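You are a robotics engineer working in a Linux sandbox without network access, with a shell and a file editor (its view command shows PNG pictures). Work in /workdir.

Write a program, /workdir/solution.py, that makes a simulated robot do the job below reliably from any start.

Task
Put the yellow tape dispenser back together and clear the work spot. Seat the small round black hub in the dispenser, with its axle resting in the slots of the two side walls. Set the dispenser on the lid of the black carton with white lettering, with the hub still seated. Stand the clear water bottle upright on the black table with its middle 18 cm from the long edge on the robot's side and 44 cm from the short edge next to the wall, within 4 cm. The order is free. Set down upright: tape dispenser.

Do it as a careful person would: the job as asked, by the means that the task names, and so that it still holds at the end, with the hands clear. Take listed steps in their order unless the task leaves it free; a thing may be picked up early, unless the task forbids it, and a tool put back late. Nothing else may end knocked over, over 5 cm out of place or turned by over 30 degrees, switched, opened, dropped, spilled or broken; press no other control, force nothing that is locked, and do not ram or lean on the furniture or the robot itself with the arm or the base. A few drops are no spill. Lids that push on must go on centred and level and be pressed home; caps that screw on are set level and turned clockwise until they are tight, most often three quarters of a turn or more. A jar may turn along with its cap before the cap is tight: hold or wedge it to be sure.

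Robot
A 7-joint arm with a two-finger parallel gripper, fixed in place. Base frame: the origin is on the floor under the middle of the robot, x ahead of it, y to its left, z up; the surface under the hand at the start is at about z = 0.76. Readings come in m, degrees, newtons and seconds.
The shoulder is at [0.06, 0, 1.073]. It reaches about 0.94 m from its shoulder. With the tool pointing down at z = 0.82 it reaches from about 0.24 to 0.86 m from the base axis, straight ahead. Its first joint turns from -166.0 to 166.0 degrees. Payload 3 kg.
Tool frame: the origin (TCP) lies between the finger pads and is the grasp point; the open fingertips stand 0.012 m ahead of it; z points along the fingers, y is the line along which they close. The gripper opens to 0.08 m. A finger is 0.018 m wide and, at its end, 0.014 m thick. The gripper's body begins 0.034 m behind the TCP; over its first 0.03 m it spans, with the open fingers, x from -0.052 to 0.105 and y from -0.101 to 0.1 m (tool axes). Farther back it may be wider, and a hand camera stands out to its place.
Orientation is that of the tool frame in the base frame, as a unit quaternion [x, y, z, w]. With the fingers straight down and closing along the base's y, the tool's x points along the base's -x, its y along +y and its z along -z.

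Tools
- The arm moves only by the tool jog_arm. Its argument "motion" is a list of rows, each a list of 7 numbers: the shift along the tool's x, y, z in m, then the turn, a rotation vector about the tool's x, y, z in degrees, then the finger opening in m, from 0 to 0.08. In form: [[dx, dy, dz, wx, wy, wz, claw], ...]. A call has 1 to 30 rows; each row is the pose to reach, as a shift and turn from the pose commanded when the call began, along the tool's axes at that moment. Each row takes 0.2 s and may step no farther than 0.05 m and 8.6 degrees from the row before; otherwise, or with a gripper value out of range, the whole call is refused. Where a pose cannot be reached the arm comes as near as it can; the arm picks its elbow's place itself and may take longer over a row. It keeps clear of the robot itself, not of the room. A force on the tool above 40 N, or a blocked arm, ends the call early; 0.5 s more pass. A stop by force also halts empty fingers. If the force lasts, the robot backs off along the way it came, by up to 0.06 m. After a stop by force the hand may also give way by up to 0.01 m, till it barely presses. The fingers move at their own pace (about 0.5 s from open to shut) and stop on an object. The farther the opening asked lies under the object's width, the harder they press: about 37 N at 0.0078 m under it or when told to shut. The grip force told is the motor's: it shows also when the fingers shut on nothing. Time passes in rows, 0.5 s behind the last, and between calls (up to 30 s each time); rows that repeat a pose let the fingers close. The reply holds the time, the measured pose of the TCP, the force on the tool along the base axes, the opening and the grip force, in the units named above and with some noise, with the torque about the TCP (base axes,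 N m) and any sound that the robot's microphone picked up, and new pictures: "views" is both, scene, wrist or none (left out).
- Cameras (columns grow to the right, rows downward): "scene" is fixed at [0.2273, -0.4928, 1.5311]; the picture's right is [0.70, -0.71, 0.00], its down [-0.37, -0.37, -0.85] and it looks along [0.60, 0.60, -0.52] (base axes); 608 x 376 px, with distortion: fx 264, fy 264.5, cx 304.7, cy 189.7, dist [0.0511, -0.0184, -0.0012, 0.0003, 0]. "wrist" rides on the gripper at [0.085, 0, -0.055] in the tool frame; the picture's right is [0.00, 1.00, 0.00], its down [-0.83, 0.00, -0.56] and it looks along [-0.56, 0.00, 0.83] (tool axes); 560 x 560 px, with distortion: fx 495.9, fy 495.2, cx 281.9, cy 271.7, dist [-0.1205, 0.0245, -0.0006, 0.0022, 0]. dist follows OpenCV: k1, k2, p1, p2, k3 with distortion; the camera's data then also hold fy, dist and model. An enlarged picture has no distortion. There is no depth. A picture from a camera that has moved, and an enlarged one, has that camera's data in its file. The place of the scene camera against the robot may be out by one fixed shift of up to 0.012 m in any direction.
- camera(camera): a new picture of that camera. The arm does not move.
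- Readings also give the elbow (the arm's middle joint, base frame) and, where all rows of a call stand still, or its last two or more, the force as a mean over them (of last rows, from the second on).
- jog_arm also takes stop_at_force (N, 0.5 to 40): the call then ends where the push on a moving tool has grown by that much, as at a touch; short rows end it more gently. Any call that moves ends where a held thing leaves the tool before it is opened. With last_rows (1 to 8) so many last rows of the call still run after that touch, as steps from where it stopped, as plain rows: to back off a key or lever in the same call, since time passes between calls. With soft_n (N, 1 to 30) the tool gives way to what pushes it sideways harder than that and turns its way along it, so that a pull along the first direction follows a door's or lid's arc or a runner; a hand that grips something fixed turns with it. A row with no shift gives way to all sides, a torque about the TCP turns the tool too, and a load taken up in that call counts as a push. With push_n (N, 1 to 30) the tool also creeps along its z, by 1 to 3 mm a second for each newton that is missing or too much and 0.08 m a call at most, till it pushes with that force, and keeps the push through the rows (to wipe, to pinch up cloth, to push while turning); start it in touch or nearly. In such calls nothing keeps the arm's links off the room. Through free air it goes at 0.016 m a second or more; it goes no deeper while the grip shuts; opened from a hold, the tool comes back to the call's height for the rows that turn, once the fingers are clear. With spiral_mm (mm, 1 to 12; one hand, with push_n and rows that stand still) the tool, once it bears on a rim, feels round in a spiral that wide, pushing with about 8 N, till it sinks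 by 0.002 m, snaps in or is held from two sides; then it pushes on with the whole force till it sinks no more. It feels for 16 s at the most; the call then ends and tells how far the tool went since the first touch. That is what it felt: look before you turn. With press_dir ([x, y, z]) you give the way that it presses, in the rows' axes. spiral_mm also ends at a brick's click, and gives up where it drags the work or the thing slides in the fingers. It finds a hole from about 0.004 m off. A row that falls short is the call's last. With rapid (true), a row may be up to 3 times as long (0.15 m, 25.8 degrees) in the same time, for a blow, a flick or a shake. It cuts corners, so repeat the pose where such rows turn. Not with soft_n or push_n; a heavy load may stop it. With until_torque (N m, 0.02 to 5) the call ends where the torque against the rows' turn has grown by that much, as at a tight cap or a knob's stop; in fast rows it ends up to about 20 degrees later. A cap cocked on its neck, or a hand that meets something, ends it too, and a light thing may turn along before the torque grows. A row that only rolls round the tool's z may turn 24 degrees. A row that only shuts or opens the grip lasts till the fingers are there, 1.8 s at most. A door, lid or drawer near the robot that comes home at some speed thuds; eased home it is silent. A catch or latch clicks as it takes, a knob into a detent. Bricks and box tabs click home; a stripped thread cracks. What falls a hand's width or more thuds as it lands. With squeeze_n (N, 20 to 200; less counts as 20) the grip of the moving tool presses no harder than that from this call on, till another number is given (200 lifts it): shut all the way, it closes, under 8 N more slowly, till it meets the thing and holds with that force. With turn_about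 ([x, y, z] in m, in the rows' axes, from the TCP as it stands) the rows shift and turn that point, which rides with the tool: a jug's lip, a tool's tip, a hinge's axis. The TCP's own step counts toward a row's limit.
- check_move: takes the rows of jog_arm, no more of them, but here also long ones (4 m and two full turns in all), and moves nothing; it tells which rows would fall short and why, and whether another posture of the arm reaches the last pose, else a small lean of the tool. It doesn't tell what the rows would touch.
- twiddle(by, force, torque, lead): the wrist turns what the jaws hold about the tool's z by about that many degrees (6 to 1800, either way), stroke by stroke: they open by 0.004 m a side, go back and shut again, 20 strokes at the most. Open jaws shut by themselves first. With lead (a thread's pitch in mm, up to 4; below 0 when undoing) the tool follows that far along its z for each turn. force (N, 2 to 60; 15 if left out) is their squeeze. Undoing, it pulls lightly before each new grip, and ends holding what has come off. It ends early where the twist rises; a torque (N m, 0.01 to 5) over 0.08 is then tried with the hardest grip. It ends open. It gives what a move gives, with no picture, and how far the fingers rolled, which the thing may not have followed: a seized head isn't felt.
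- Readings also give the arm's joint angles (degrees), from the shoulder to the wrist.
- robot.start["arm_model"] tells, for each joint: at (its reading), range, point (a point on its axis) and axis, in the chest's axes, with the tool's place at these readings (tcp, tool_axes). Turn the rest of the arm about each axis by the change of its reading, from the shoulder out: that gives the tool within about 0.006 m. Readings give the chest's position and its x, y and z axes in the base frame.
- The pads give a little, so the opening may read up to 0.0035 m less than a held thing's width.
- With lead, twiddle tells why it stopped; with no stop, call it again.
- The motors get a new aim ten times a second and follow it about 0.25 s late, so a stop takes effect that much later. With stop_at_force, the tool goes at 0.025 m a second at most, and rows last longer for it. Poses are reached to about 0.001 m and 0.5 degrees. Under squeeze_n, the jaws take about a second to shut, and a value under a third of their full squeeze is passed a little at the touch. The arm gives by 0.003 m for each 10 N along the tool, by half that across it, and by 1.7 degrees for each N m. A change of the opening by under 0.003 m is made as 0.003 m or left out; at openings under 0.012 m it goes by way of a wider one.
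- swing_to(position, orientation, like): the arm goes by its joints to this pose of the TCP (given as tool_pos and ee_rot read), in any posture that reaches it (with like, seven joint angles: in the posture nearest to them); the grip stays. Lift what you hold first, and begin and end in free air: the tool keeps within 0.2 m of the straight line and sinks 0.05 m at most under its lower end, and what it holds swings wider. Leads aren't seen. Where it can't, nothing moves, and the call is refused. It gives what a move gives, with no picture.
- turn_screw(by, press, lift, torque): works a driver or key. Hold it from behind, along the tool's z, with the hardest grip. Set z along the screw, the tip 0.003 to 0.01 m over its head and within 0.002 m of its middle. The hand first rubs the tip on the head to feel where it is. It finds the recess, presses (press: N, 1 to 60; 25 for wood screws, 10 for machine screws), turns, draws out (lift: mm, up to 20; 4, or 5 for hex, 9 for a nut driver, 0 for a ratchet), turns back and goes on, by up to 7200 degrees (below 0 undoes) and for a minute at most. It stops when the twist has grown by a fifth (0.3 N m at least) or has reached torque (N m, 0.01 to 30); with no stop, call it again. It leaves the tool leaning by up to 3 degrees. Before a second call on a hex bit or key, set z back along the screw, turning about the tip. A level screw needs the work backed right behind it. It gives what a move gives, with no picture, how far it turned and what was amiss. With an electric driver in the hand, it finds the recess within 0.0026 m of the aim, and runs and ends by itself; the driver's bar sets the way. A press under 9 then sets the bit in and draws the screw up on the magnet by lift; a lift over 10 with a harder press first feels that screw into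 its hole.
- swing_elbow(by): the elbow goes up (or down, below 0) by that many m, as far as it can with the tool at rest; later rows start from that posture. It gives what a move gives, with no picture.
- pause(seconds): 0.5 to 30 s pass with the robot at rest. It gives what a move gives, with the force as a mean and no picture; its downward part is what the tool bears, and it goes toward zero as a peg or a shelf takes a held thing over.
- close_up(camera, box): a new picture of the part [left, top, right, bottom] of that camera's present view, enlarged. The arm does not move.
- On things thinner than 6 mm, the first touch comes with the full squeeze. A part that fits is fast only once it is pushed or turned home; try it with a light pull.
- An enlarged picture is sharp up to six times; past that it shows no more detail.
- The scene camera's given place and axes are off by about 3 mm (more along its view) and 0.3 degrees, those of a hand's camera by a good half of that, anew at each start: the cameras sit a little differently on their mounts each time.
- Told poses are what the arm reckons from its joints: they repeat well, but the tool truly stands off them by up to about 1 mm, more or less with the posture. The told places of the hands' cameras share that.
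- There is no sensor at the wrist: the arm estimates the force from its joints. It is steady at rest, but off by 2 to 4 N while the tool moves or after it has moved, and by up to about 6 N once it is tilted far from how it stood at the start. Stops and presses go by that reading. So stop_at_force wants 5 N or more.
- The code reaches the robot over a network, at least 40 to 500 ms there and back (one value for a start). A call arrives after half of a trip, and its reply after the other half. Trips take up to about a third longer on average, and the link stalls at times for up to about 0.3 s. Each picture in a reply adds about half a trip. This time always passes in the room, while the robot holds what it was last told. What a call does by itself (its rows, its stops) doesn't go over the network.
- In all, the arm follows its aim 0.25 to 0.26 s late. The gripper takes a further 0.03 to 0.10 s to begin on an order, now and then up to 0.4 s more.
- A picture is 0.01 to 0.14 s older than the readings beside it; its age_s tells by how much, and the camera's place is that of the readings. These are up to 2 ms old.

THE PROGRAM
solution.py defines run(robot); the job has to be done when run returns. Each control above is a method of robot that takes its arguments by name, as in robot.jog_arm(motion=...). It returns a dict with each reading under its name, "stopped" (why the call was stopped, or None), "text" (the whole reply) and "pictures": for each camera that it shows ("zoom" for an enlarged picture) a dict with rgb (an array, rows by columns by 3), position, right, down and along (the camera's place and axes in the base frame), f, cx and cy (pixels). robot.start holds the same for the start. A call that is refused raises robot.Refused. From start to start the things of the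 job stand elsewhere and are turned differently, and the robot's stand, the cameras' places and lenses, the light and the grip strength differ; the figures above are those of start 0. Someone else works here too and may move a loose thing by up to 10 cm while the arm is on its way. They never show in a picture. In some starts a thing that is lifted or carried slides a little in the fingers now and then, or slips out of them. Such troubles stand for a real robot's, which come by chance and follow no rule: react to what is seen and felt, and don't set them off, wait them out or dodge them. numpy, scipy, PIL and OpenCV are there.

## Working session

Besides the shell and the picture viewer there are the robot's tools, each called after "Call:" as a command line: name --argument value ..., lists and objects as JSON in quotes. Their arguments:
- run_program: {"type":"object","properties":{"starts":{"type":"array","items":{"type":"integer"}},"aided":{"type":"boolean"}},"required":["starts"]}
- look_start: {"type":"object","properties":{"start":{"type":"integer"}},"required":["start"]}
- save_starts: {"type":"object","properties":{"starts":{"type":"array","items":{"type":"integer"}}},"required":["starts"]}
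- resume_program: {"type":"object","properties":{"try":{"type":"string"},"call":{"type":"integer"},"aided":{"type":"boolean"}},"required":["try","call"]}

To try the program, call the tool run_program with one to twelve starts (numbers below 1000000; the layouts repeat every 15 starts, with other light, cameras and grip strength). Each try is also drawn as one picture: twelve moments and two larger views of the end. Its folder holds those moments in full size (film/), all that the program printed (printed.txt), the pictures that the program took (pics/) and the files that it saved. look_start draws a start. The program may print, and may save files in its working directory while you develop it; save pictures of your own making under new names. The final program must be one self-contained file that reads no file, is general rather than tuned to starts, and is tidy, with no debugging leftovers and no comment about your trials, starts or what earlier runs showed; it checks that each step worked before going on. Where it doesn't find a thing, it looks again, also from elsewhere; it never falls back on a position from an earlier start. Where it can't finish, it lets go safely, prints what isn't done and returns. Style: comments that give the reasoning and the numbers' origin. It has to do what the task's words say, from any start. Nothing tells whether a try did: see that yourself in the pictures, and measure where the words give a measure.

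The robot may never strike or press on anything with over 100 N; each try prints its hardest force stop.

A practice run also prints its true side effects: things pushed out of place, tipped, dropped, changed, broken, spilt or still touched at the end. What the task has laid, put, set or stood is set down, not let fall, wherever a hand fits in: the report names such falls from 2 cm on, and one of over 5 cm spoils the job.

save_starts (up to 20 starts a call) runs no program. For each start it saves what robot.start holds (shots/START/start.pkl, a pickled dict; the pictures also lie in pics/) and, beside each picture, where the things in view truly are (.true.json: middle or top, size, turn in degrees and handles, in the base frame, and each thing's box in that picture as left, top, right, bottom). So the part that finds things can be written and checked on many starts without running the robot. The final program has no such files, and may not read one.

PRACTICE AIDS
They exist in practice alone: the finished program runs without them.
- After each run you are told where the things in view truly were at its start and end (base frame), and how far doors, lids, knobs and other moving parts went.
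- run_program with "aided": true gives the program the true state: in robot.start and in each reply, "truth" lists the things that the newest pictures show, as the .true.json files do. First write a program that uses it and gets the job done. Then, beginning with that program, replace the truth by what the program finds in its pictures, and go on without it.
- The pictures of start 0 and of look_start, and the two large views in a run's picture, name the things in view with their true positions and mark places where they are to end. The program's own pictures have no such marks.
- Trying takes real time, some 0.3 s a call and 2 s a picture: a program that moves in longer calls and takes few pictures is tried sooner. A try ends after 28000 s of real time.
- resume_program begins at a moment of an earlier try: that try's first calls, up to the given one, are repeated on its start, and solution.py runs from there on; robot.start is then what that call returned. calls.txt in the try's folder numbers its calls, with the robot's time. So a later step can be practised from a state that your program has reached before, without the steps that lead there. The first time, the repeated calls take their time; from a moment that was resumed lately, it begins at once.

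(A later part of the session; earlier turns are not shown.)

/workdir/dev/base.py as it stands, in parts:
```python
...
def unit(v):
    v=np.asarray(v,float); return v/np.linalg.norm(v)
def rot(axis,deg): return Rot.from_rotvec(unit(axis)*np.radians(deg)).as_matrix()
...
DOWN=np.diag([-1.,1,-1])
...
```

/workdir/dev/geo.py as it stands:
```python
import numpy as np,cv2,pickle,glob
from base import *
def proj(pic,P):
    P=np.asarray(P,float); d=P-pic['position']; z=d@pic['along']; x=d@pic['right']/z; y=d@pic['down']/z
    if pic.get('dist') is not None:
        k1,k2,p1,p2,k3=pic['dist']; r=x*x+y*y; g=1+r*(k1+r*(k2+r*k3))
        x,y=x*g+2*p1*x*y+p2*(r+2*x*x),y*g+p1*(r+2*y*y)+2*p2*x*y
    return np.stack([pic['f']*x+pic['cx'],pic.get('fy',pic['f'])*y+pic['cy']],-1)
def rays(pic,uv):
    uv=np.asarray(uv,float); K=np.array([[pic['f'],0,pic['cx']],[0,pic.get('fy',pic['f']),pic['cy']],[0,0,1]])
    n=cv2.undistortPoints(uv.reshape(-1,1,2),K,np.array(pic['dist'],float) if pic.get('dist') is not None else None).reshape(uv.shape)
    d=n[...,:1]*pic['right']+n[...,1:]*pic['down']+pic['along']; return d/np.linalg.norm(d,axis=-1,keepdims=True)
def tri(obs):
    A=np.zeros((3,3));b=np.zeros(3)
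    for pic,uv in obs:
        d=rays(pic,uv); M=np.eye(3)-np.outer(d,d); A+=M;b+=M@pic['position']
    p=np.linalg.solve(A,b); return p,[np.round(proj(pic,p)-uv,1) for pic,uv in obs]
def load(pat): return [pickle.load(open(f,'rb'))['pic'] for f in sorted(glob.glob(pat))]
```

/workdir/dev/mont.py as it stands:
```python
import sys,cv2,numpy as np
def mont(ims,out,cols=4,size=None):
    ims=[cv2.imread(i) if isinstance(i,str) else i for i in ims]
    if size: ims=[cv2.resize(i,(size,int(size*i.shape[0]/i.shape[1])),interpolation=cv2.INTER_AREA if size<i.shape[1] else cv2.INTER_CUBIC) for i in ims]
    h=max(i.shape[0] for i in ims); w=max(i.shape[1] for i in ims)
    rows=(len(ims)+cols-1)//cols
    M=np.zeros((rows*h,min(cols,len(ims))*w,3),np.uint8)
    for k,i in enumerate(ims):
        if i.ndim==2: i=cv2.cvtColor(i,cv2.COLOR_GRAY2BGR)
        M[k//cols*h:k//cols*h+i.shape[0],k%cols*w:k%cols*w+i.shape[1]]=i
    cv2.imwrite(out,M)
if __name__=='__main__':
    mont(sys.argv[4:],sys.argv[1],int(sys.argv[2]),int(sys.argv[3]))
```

View /workdir/v/m.png

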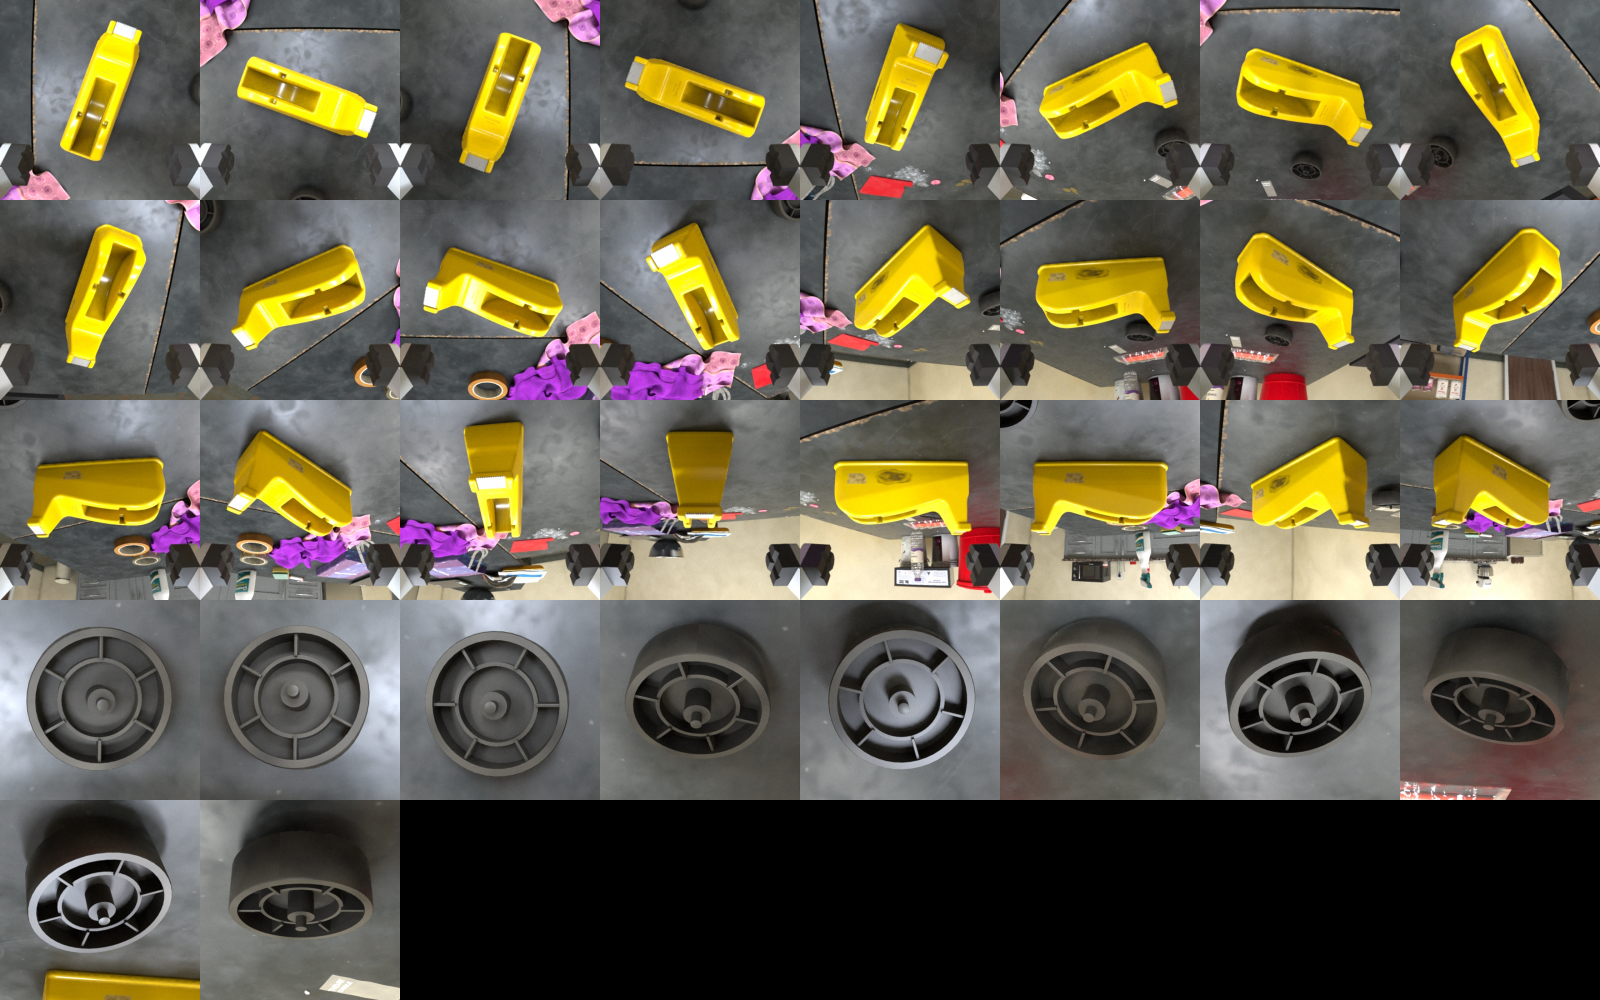

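```bash
cd /workdir; cat > dev/fitmodel.py <<'EOF'
from geo import *
from mont import mont
from scipy.ndimage import map_coordinates,gaussian_filter
views=[pickle.load(open(f,'rb')) for f in sorted(glob.glob('runs/012_start0/*disp.pkl'))]
for v in views:
    f=v['pic']['rgb'].astype(np.float32); v['y']=gaussian_filter(np.clip(np.minimum(f[...,0],f[...,1])-1.2*f[...,2],0,None),0.7)
r=3.0
# skeleton vertices (u, v, z) in mm; every part is the hull of balls of radius r on them
parts=dict(
 foot=[(-100.5,28,3),(-97,34.5,3),(-90,37.5,3),(96,37.5,3),(100,34,3)],
 body=[(-98,27,8),(-94,33,8),(-88,35.5,8),(95,35.5,8),(99,32,8),(95,27,48),(-95,24,56),(-92,29,56),(57,28,58),(25,27,68)],
 wall=[(-95,25,56),(-91,27,66),(-83,26.5,74),(-70,26,80),(-54,25.5,82.5),(-36,25.5,82),(-15,26,78.5),(5,26.5,74),(25,27,68),(-86,31,56)],
 tower=[(64,27,58),(95,26,50),(83,18,96),(94,18,94)],
 head=[(85,19,96),(98,19,96),(85,19,99),(98,19,99)])
names=list(parts); V0=np.vstack([parts[n] for n in names]).astype(float); idx=np.cumsum([0]+[len(parts[n]) for n in names]); nv=len(V0)
def solids(V):
    out=[]
    for k,n in enumerate(names):
        I=np.arange(idx[k],idx[k+1])
        if n=='wall':
            for s in (1,-1): out.append((np.r_[I,I],np.r_[np.full(len(I),s),np.full(len(I),s*0.0)],s))
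        else: out.append((np.r_[I,I],np.r_[np.ones(len(I)),-np.ones(len(I))],0))
    return out
def verts(V,I,S,s):
    P=V[I].copy(); P[:,1]=np.where(S==0,s*18.0,P[:,1]*S); return P*1e-3
def cam(v,x):
    pic=dict(v['pic']); R=v['R']; D=Rot.from_rotvec(R@x[3:6]).as_matrix()
    pic['position']=pic['position']+R@x[:3]
    for k in ('right','down','along'): pic[k]=D@pic[k]
    return pic
def pose(x): return rot(Z,np.degrees(x[9])),x[6:9]
def outline(V,C,fw):
    A=np.array([unit(np.cross(fw,[.3,.5,.8]))]); A=np.vstack([A,np.cross(fw,A[0])]); H=[]
    for I,S,s in solids(V):
        P=verts(V,I,S,s); d=P-C; q=(d@A.T)/(d@fw)[:,None]
        h=cv2.convexHull(q.astype(np.float32),returnPoints=False)[:,0]; a,b=h,np.roll(h,-1)
        n=np.cross(d[a],d[b]); n/=np.linalg.norm(n,axis=1,keepdims=True)+1e-12; n*=-np.sign(n@d.mean(0))[:,None]
        H.append((P,a,b,n,I,S,s))
    out=[]
    for k,(P,a,b,n,I,S,s) in enumerate(H):
        m=np.maximum(1,(np.linalg.norm(P[a]-P[b],axis=1)/0.003).round().astype(int)); e=np.repeat(np.arange(len(a)),m); t=np.concatenate([(np.arange(j)+.5)/j for j in m])
        Q=P[a[e]]*(1-t[:,None])+P[b[e]]*t[:,None]; keep=np.ones(len(Q),bool)
        for j,h in enumerate(H):
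            if j!=k: keep&=((Q-C)@h[3].T).max(1)>-1e-5
        out.append((k,a[e][keep],b[e][keep],t[keep],n[e][keep]))
    return out
def points(V,o):
    so=solids(V); return np.vstack([(lambda P:P[a]*(1-t[:,None])+P[b]*t[:,None]+r*1e-3*n)(verts(V,*so[k])) for k,a,b,t,n in o])
x=np.r_[np.zeros(6),0.58,-0.27,0.76,np.radians(160),V0.ravel()]
for it,reach in enumerate((10,8,6,5,4,3,3,3,3,3,3,3)):
    V=x[10:].reshape(-1,3); Rm,t=pose(x); obs=[]
    for v in views:
        pic=cam(v,x); o=outline(V,Rm.T@(pic['position']-t),Rm.T@pic['along']); P=points(V,o)@Rm.T+t; N=np.vstack([q[4] for q in o])@Rm.T
        uv=proj(pic,P); n2=proj(pic,P+1e-3*N)-uv; n2/=np.linalg.norm(n2,axis=1,keepdims=True)
        s=np.arange(-reach-1,reach+1.01,0.5); L=uv[:,None]+s[None,:,None]*n2[:,None]
        pr=map_coordinates(v['y'],[L[...,1],L[...,0]],order=1,mode='nearest'); g=pr[:,:-2]-pr[:,2:]; j=np.clip(g.argmax(1),1,g.shape[1]-2); i=np.arange(len(g))
        a,b,c=g[i,j-1],g[i,j],g[i,j+1]; off=s[j+1]+0.5*np.clip(0.5*(a-c)/np.minimum(a-2*b+c,-1e-6),-1,1)
        ok=(b>8)&(pr[:,-1]<0.4*pr.max(1))&(uv>5).all(1)&(uv<555).all(1)
        obs.append((o,uv+off[:,None]*n2,n2,ok)); v['uv']=uv; v['off']=off; v['ok']=ok
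    def res(x):
        V=x[10:].reshape(-1,3); Rm,t=pose(x)
        return np.concatenate([((proj(cam(v,x),points(V,o)@Rm.T+t)-m)*n2).sum(1)[ok] for v,(o,m,n2,ok) in zip(views,obs)])
    r0=res(x); h=np.r_[np.full(10,1e-5),np.full(3*nv,1e-2)]; J=np.array([(res(x+h[k]*np.eye(len(x))[k])-r0)/h[k] for k in range(len(x))]).T
    w=1/(1+(r0/(reach/4))**2); sig=np.r_[[2e-3]*3,[4e-3]*3,1e-3,1e-3,2e-4,0.02,np.full(3*nv,1.0)]; x0=np.r_[np.zeros(6),0.58,-0.27,0.76,np.radians(160),V0.ravel()]
    damp=np.r_[np.zeros(10),np.full(3*nv,2.0)]
    x=x+np.linalg.solve(J.T@(J*w[:,None])+np.diag(1/sig**2+damp),-J.T@(w*r0)-(x-x0)/sig**2)
    print(it,len(r0),np.median(np.abs(r0)).round(3),np.percentile(np.abs(r0),90).round(2),(x[:3]*1e3).round(2),np.degrees(x[3:6]).round(3),x[6:9].round(4),np.degrees(x[9]).round(2))
V=x[10:].reshape(-1,3)
for k,n in enumerate(names): print(n,[tuple(float(a) for a in p) for p in V[idx[k]:idx[k+1]].round(1)])
pickle.dump(x,open('v/fit.pkl','wb'))
ims=[]
for v in [views[i] for i in (0,6,7,13,19,21)]:
    im=cv2.resize(v['pic']['rgb'][...,::-1],None,fx=2,fy=2)
    for p,o,k in zip(v['uv'],v['off'],v['ok']): cv2.circle(im,(int(p[0]*2+1),int(p[1]*2+1)),2,(0,200,0) if k and abs(o)<0.8 else (0,0,255) if k else (255,0,0),-1)
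    ims.append(im[60:1000,90:1030])
mont(ims,'v/m.png',3,600)
EOF
time python3 dev/fitmodel.py
```

```text
0 5379 2.287 6.61 [-2.78  0.54  2.43] [-0.073  0.002  0.046] [ 0.5795 -0.2707  0.7608] 159.88
1 5251 0.486 1.63 [-3.21  0.54  2.41] [-0.069  0.072  0.018] [ 0.5794 -0.2707  0.7607] 159.89
2 5271 0.408 1.2 [-3.27  0.56  2.34] [-0.069  0.097  0.019] [ 0.5794 -0.2706  0.7607] 159.9
3 5281 0.377 1.06 [-3.21  0.4   2.37] [-0.085  0.087 -0.013] [ 0.5794 -0.2706  0.7606] 159.93
4 5300 0.371 1.01 [-3.15  0.32  2.34] [-0.094  0.082 -0.029] [ 0.5793 -0.2706  0.7606] 159.94
5 5294 0.367 0.97 [-3.1   0.24  2.33] [-0.1    0.078 -0.045] [ 0.5793 -0.2706  0.7606] 159.96
6 5286 0.364 0.97 [-3.06  0.2   2.33] [-0.103  0.072 -0.055] [ 0.5793 -0.2706  0.7606] 159.97
7 5287 0.359 0.97 [-3.04  0.18  2.33] [-0.105  0.069 -0.061] [ 0.5793 -0.2706  0.7606] 159.98
8 5299 0.357 0.96 [-3.04  0.17  2.34] [-0.106  0.068 -0.064] [ 0.5793 -0.2706  0.7606] 159.98
9 5292 0.357 0.97 [-3.02  0.16  2.32] [-0.106  0.067 -0.065] [ 0.5793 -0.2706  0.7606] 159.98
10 5293 0.356 0.96 [-3.02  0.16  2.33] [-0.106  0.066 -0.066] [ 0.5793 -0.2706  0.7606] 159.98
11 5286 0.356 0.97 [-3.01  0.17  2.32] [-0.107  0.065 -0.064] [ 0.5793 -0.2706  0.7606] 159.98
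foot [(-103.4, 27.1, 5.2), (-96.6, 34.9, 4.6), (-91.2, 37.7, 5.1), (96.0, 37.6, 4.6), (100.1, 35.3, 4.8)]
body [(-99.8, 26.1, 8.2), (-93.5, 32.2, 7.9), (-86.9, 35.8, 8.1), (95.1, 37.1, 8.3), (99.3, 35.5, 8.0), (97.7, 28.0, 48.5), (-94.7, 25.0, 58.7), (-90.7, 29.3, 56.6), (56.8, 27.8, 56.4), (24.8, 25.7, 66.9)]
wall [(-94.8, 24.5, 56.1), (-88.7, 28.9, 68.3), (-82.3, 28.4, 74.4), (-70.1, 26.1, 80.7), (-54.5, 24.9, 83.2), (-35.8, 25.0, 81.3), (-14.9, 24.6, 78.2), (5.0, 24.9, 73.3), (25.1, 26.2, 67.0), (-86.3, 32.0, 56.0)]
tower [(64.9, 26.7, 57.6), (94.9, 27.5, 50.2), (81.9, 16.5, 96.4), (93.1, 17.0, 93.7)]
head [(83.9, 18.8, 95.6), (97.8, 19.2, 95.1), (85.2, 19.4, 101.2), (97.6, 19.3, 101.1)]
real	0m9.145s
user	0m10.193s
sys	0m0.244s
```

View /workdir/v/m.png

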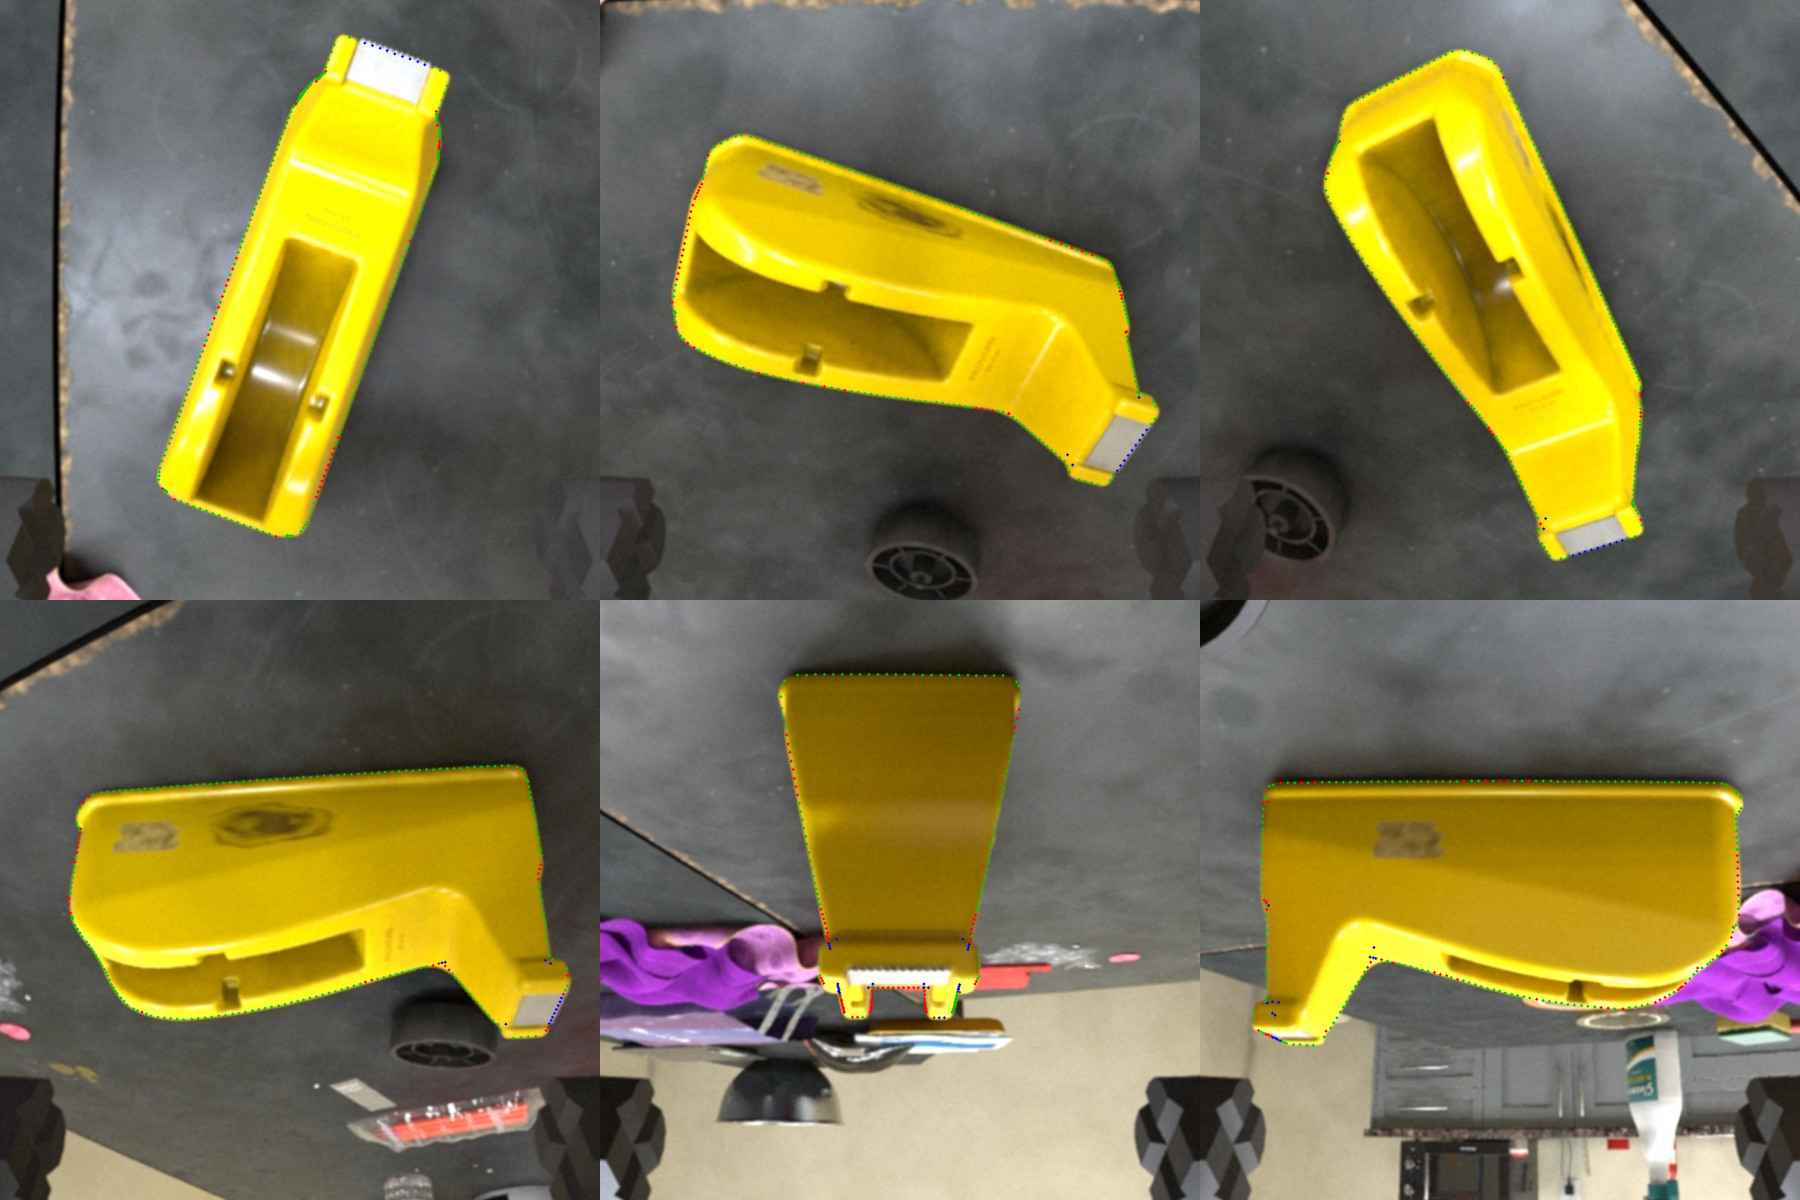

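```bash
cd /workdir; python3 - <<'EOF'
s=open('dev/fitmodel.py').read()
s=s.replace("for v in views:\n    f=","""views+=[pickle.load(open(f,'rb')) for f in sorted(glob.glob('runs/008_start0/*over.pkl'))]*3
views=[dict(v,g=0) for v in views]
views+=[dict(pickle.load(open(f,'rb')),g=1) for f in sorted(glob.glob('runs/003_start0/*disp.pkl')+glob.glob('runs/005_start0/*disp.pkl')+glob.glob('runs/003_start0/00_hub.pkl'))]
s0=pickle.load(open('shots/0/start.pkl','rb')); views+=[dict(pic=s0['pictures']['wrist'],R=DOWN,g=1)]*3
for v in views:
    f=""")
s=s.replace("def pose(x): return rot(Z,np.degrees(x[9])),x[6:9]","def pose(x,g=0): return (rot(Z,np.degrees(x[9])),x[6:9]) if g==0 else (rot(Z,np.degrees(x[12])),np.r_[x[10:12],x[8]])")
s=s.replace("np.radians(160),V0.ravel()]","np.radians(160),0.795,-0.095,np.radians(81),0,V0.ravel()]").replace("x[10:]","x[14:]").replace("np.full(10,1e-5)","np.full(14,1e-5)").replace("np.zeros(10)","np.zeros(14)")
s=s.replace("1e-3,1e-3,2e-4,0.02,","1e-4,1e-4,2e-5,0.02,1e-4,1e-4,0.02,1.0,")
s=s.replace("        pic=cam(v,x); o=","        Rm,t=pose(x,v['g']); pic=cam(v,x); o=")
s=s.replace("((proj(cam(v,x),points(V,o)@Rm.T+t)-m)*n2).sum(1)[ok]","((proj(cam(v,x),points(V,o)@pose(x,v['g'])[0].T+pose(x,v['g'])[1])-m)*n2).sum(1)[ok]+x[13]")
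s=s.replace("np.degrees(x[9]).round(2))","np.degrees(x[9]).round(2),x[10:14].round(4))").replace("(10,8,6,5,4,3,3,3,3,3,3,3)","(16,12,10,8,6,5,4,4,4,4,4,4,4,4,4,4)").replace("(0,6,7,13,19,21)","(24,25,26,33,34,-1)")
open('dev/fitmodel.py','w').write(s)
EOF
python3 dev/fitmodel.py | tail -8
cat > dev/fithub.py <<'EOF'
from geo import *
from mont import mont
from scipy.ndimage import map_coordinates,gaussian_filter,gaussian_filter1d
views=[pickle.load(open(f,'rb')) for f in sorted(glob.glob('runs/012_start0/*hub.pkl')+glob.glob('runs/008_start0/0[012]*.pkl')*2+glob.glob('runs/003_start0/*hub.pkl'))]
for v in views: v['g']=gaussian_filter(np.log(v['pic']['rgb'].astype(np.float32).mean(2)+8),1.0)
def cam(v,x):
    pic=dict(v['pic']); R=v['R']; D=Rot.from_rotvec(R@x[3:6]).as_matrix(); pic['position']=pic['position']+R@x[:3]
    for k in ('right','down','along'): pic[k]=D@pic[k]
    return pic
C0=np.array([(37.5,13),(33,13),(22,12),(20,12),(7,15),(3,21.5)])*1e-3
t=np.linspace(0,2*np.pi,72,endpoint=False); E=np.c_[np.cos(t),np.sin(t),0*t]
def pts(x,dr=0):
    R=Rot.from_rotvec([x[9],x[10],0]).as_matrix(); return np.vstack([(E*(r+dr)+h*Z)@R.T+x[6:9] for r,h in x[11:].reshape(-1,2)])
x0=np.r_[-0.003,0,0.002,0,0,0,0.565,-0.065,0.7812,np.radians(13)*np.cross(Z,rot(Z,30)@X)[:2],C0.ravel()]; x=x0.copy()
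for reach in (1.5,1.2,1,0.8,0.7,0.6,0.6,0.6):
    obs=[]
    for v in views:
        pic=cam(v,x); uv=proj(pic,pts(x)); tg=np.roll(uv.reshape(-1,72,2),-1,1)-np.roll(uv.reshape(-1,72,2),1,1); n=tg.reshape(-1,2)[:,::-1]*[1,-1]; n/=np.linalg.norm(n,axis=1,keepdims=True)
        sc=pic['f']/np.linalg.norm(pic['position']-x[6:9])*1e-3
        s=np.arange(-reach*sc-1,reach*sc+1.01,0.5); L=uv[:,None]+s[None,:,None]*n[:,None]
        pr=map_coordinates(v['g'],[L[...,1],L[...,0]],order=1,mode='nearest'); g=np.abs(pr[:,:-2]-pr[:,2:]); j0=g.argmax(1); j=np.clip(j0,1,g.shape[1]-2); i=np.arange(len(g))
        a,b,c=g[i,j-1],g[i,j],g[i,j+1]; off=s[j+1]+0.5*np.clip(0.5*(a-c)/np.minimum(a-2*b+c,-1e-6),-1,1)
        ok=(b>0.025)&(j==j0)&(uv>5).all(1)&(uv<555).all(1); obs.append((uv+off[:,None]*n,n,ok,sc)); v.update(uv=uv,off=off/sc,ok=ok)
    res=lambda x:np.concatenate([((proj(cam(v,x),pts(x))-m)*n).sum(1)[ok]/sc for v,(m,n,ok,sc) in zip(views,obs)])/0.3
    r0=res(x); J=np.array([(res(x+1e-6*np.eye(len(x))[k])-r0)/1e-6 for k in range(len(x))]).T; w=1/(1+r0**2)
    sig=np.r_[[3e-3]*3,[4e-3]*3,1e-3,1e-3,1e-5,.1,.1,[2e-3]*12]
    x=x+np.linalg.solve(J.T@(J*w[:,None])+np.diag(1/sig**2),-J.T@(w*r0)-(x-x0)/sig**2)
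    print(len(r0),np.median(abs(r0))*.3,(x[:3]*1e3).round(2),np.degrees(x[3:6]).round(3),x[6:9].round(4),np.degrees(np.hypot(*x[9:11])).round(2),np.degrees(np.arctan2(-x[9],x[10])).round(1))
print((x[11:].reshape(-1,2)*1e3).round(2))
ims=[]
for v in [views[i] for i in (0,5,8,10,14,18)]:
    im=cv2.convertScaleAbs(v['pic']['rgb'][...,::-1],alpha=1.8)
    for p,o,k in zip(v['uv'],v['off'],v['ok']): cv2.circle(im,(int(p[0]+.5),int(p[1]+.5)),1,(0,200,0) if k and abs(o)<0.3 else (0,0,255) if k else (255,0,0),-1)
    ims.append(im)
mont(ims,'v/m.png',3,500)
EOF
python3 dev/fithub.py
```

```text
13 9347 0.352 1.06 [-2.09  0.52  1.34] [-0.097  0.025  0.043] [ 0.5796 -0.2707  0.76  ] 159.87 [ 0.7955 -0.0951  1.4121 -0.0832]
14 9337 0.352 1.06 [-2.09  0.51  1.33] [-0.099  0.026  0.044] [ 0.5796 -0.2707  0.76  ] 159.87 [ 0.7955 -0.0951  1.412  -0.0847]
15 9340 0.353 1.06 [-2.08  0.52  1.33] [-0.097  0.026  0.043] [ 0.5796 -0.2707  0.76  ] 159.87 [ 0.7955 -0.0951  1.4121 -0.0806]
foot [(-103.7, 27.2, 5.7), (-96.6, 35.2, 5.1), (-91.6, 37.9, 5.4), (96.7, 37.9, 5.2), (100.9, 35.5, 5.0)]
body [(-100.8, 25.0, 8.7), (-94.0, 31.9, 8.0), (-87.8, 34.5, 7.9), (97.4, 36.9, 8.7), (100.1, 35.9, 7.6), (98.7, 28.3, 48.0), (-94.7, 25.5, 59.4), (-88.0, 31.4, 59.5), (56.8, 28.4, 56.4), (25.3, 25.7, 67.8)]
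wall [(-95.3, 23.5, 57.8), (-88.5, 29.2, 69.4), (-81.6, 28.6, 75.6), (-69.4, 26.3, 81.7), (-54.9, 24.8, 84.1), (-35.7, 25.0, 82.2), (-14.8, 24.7, 79.0), (4.7, 24.9, 74.5), (25.6, 26.3, 67.8), (-86.9, 32.1, 56.9)]
tower [(65.1, 27.4, 57.4), (96.0, 27.6, 50.3), (82.3, 16.7, 96.6), (93.9, 17.2, 93.9)]
head [(83.8, 18.7, 95.6), (98.6, 19.3, 95.9), (86.0, 19.5, 102.1), (98.4, 19.4, 102.0)]
6760 0.7039838914471668 [-1.93  0.39  1.48] [-0.011 -0.135  0.112] [ 0.565  -0.0652  0.7812] 12.9 30.9
6838 0.4766104782387959 [-1.38  0.8   1.05] [-0.037 -0.149  0.261] [ 0.5649 -0.0654  0.7812] 12.94 31.0
7266 0.31403324529015614 [-1.56  0.97  0.82] [-0.076 -0.03   0.323] [ 0.5649 -0.0656  0.7812] 12.83 30.6
7444 0.19950420230170177 [-1.7   1.07  0.64] [-0.098  0.059  0.371] [ 0.5649 -0.0656  0.7812] 12.77 30.3
7512 0.16807107062937202 [-1.76  1.12  0.56] [-0.11   0.102  0.392] [ 0.5649 -0.0657  0.7812] 12.77 30.2
7607 0.1522960575647889 [-1.81  1.14  0.57] [-0.115  0.118  0.403] [ 0.5649 -0.0657  0.7812] 12.8 30.1
7749 0.13919868591046083 [-1.83  1.15  0.58] [-0.114  0.122  0.404] [ 0.5649 -0.0657  0.7812] 12.83 30.0
7780 0.13229637853495324 [-1.83  1.15  0.58] [-0.114  0.122  0.401] [ 0.5649 -0.0657  0.7812] 12.83 30.0
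[[36.9  13.82]
 [32.82 13.9 ]
 [22.13  9.9 ]
 [19.87  9.87]
 [ 7.11 15.44]
 [ 2.88 21.97]]
```

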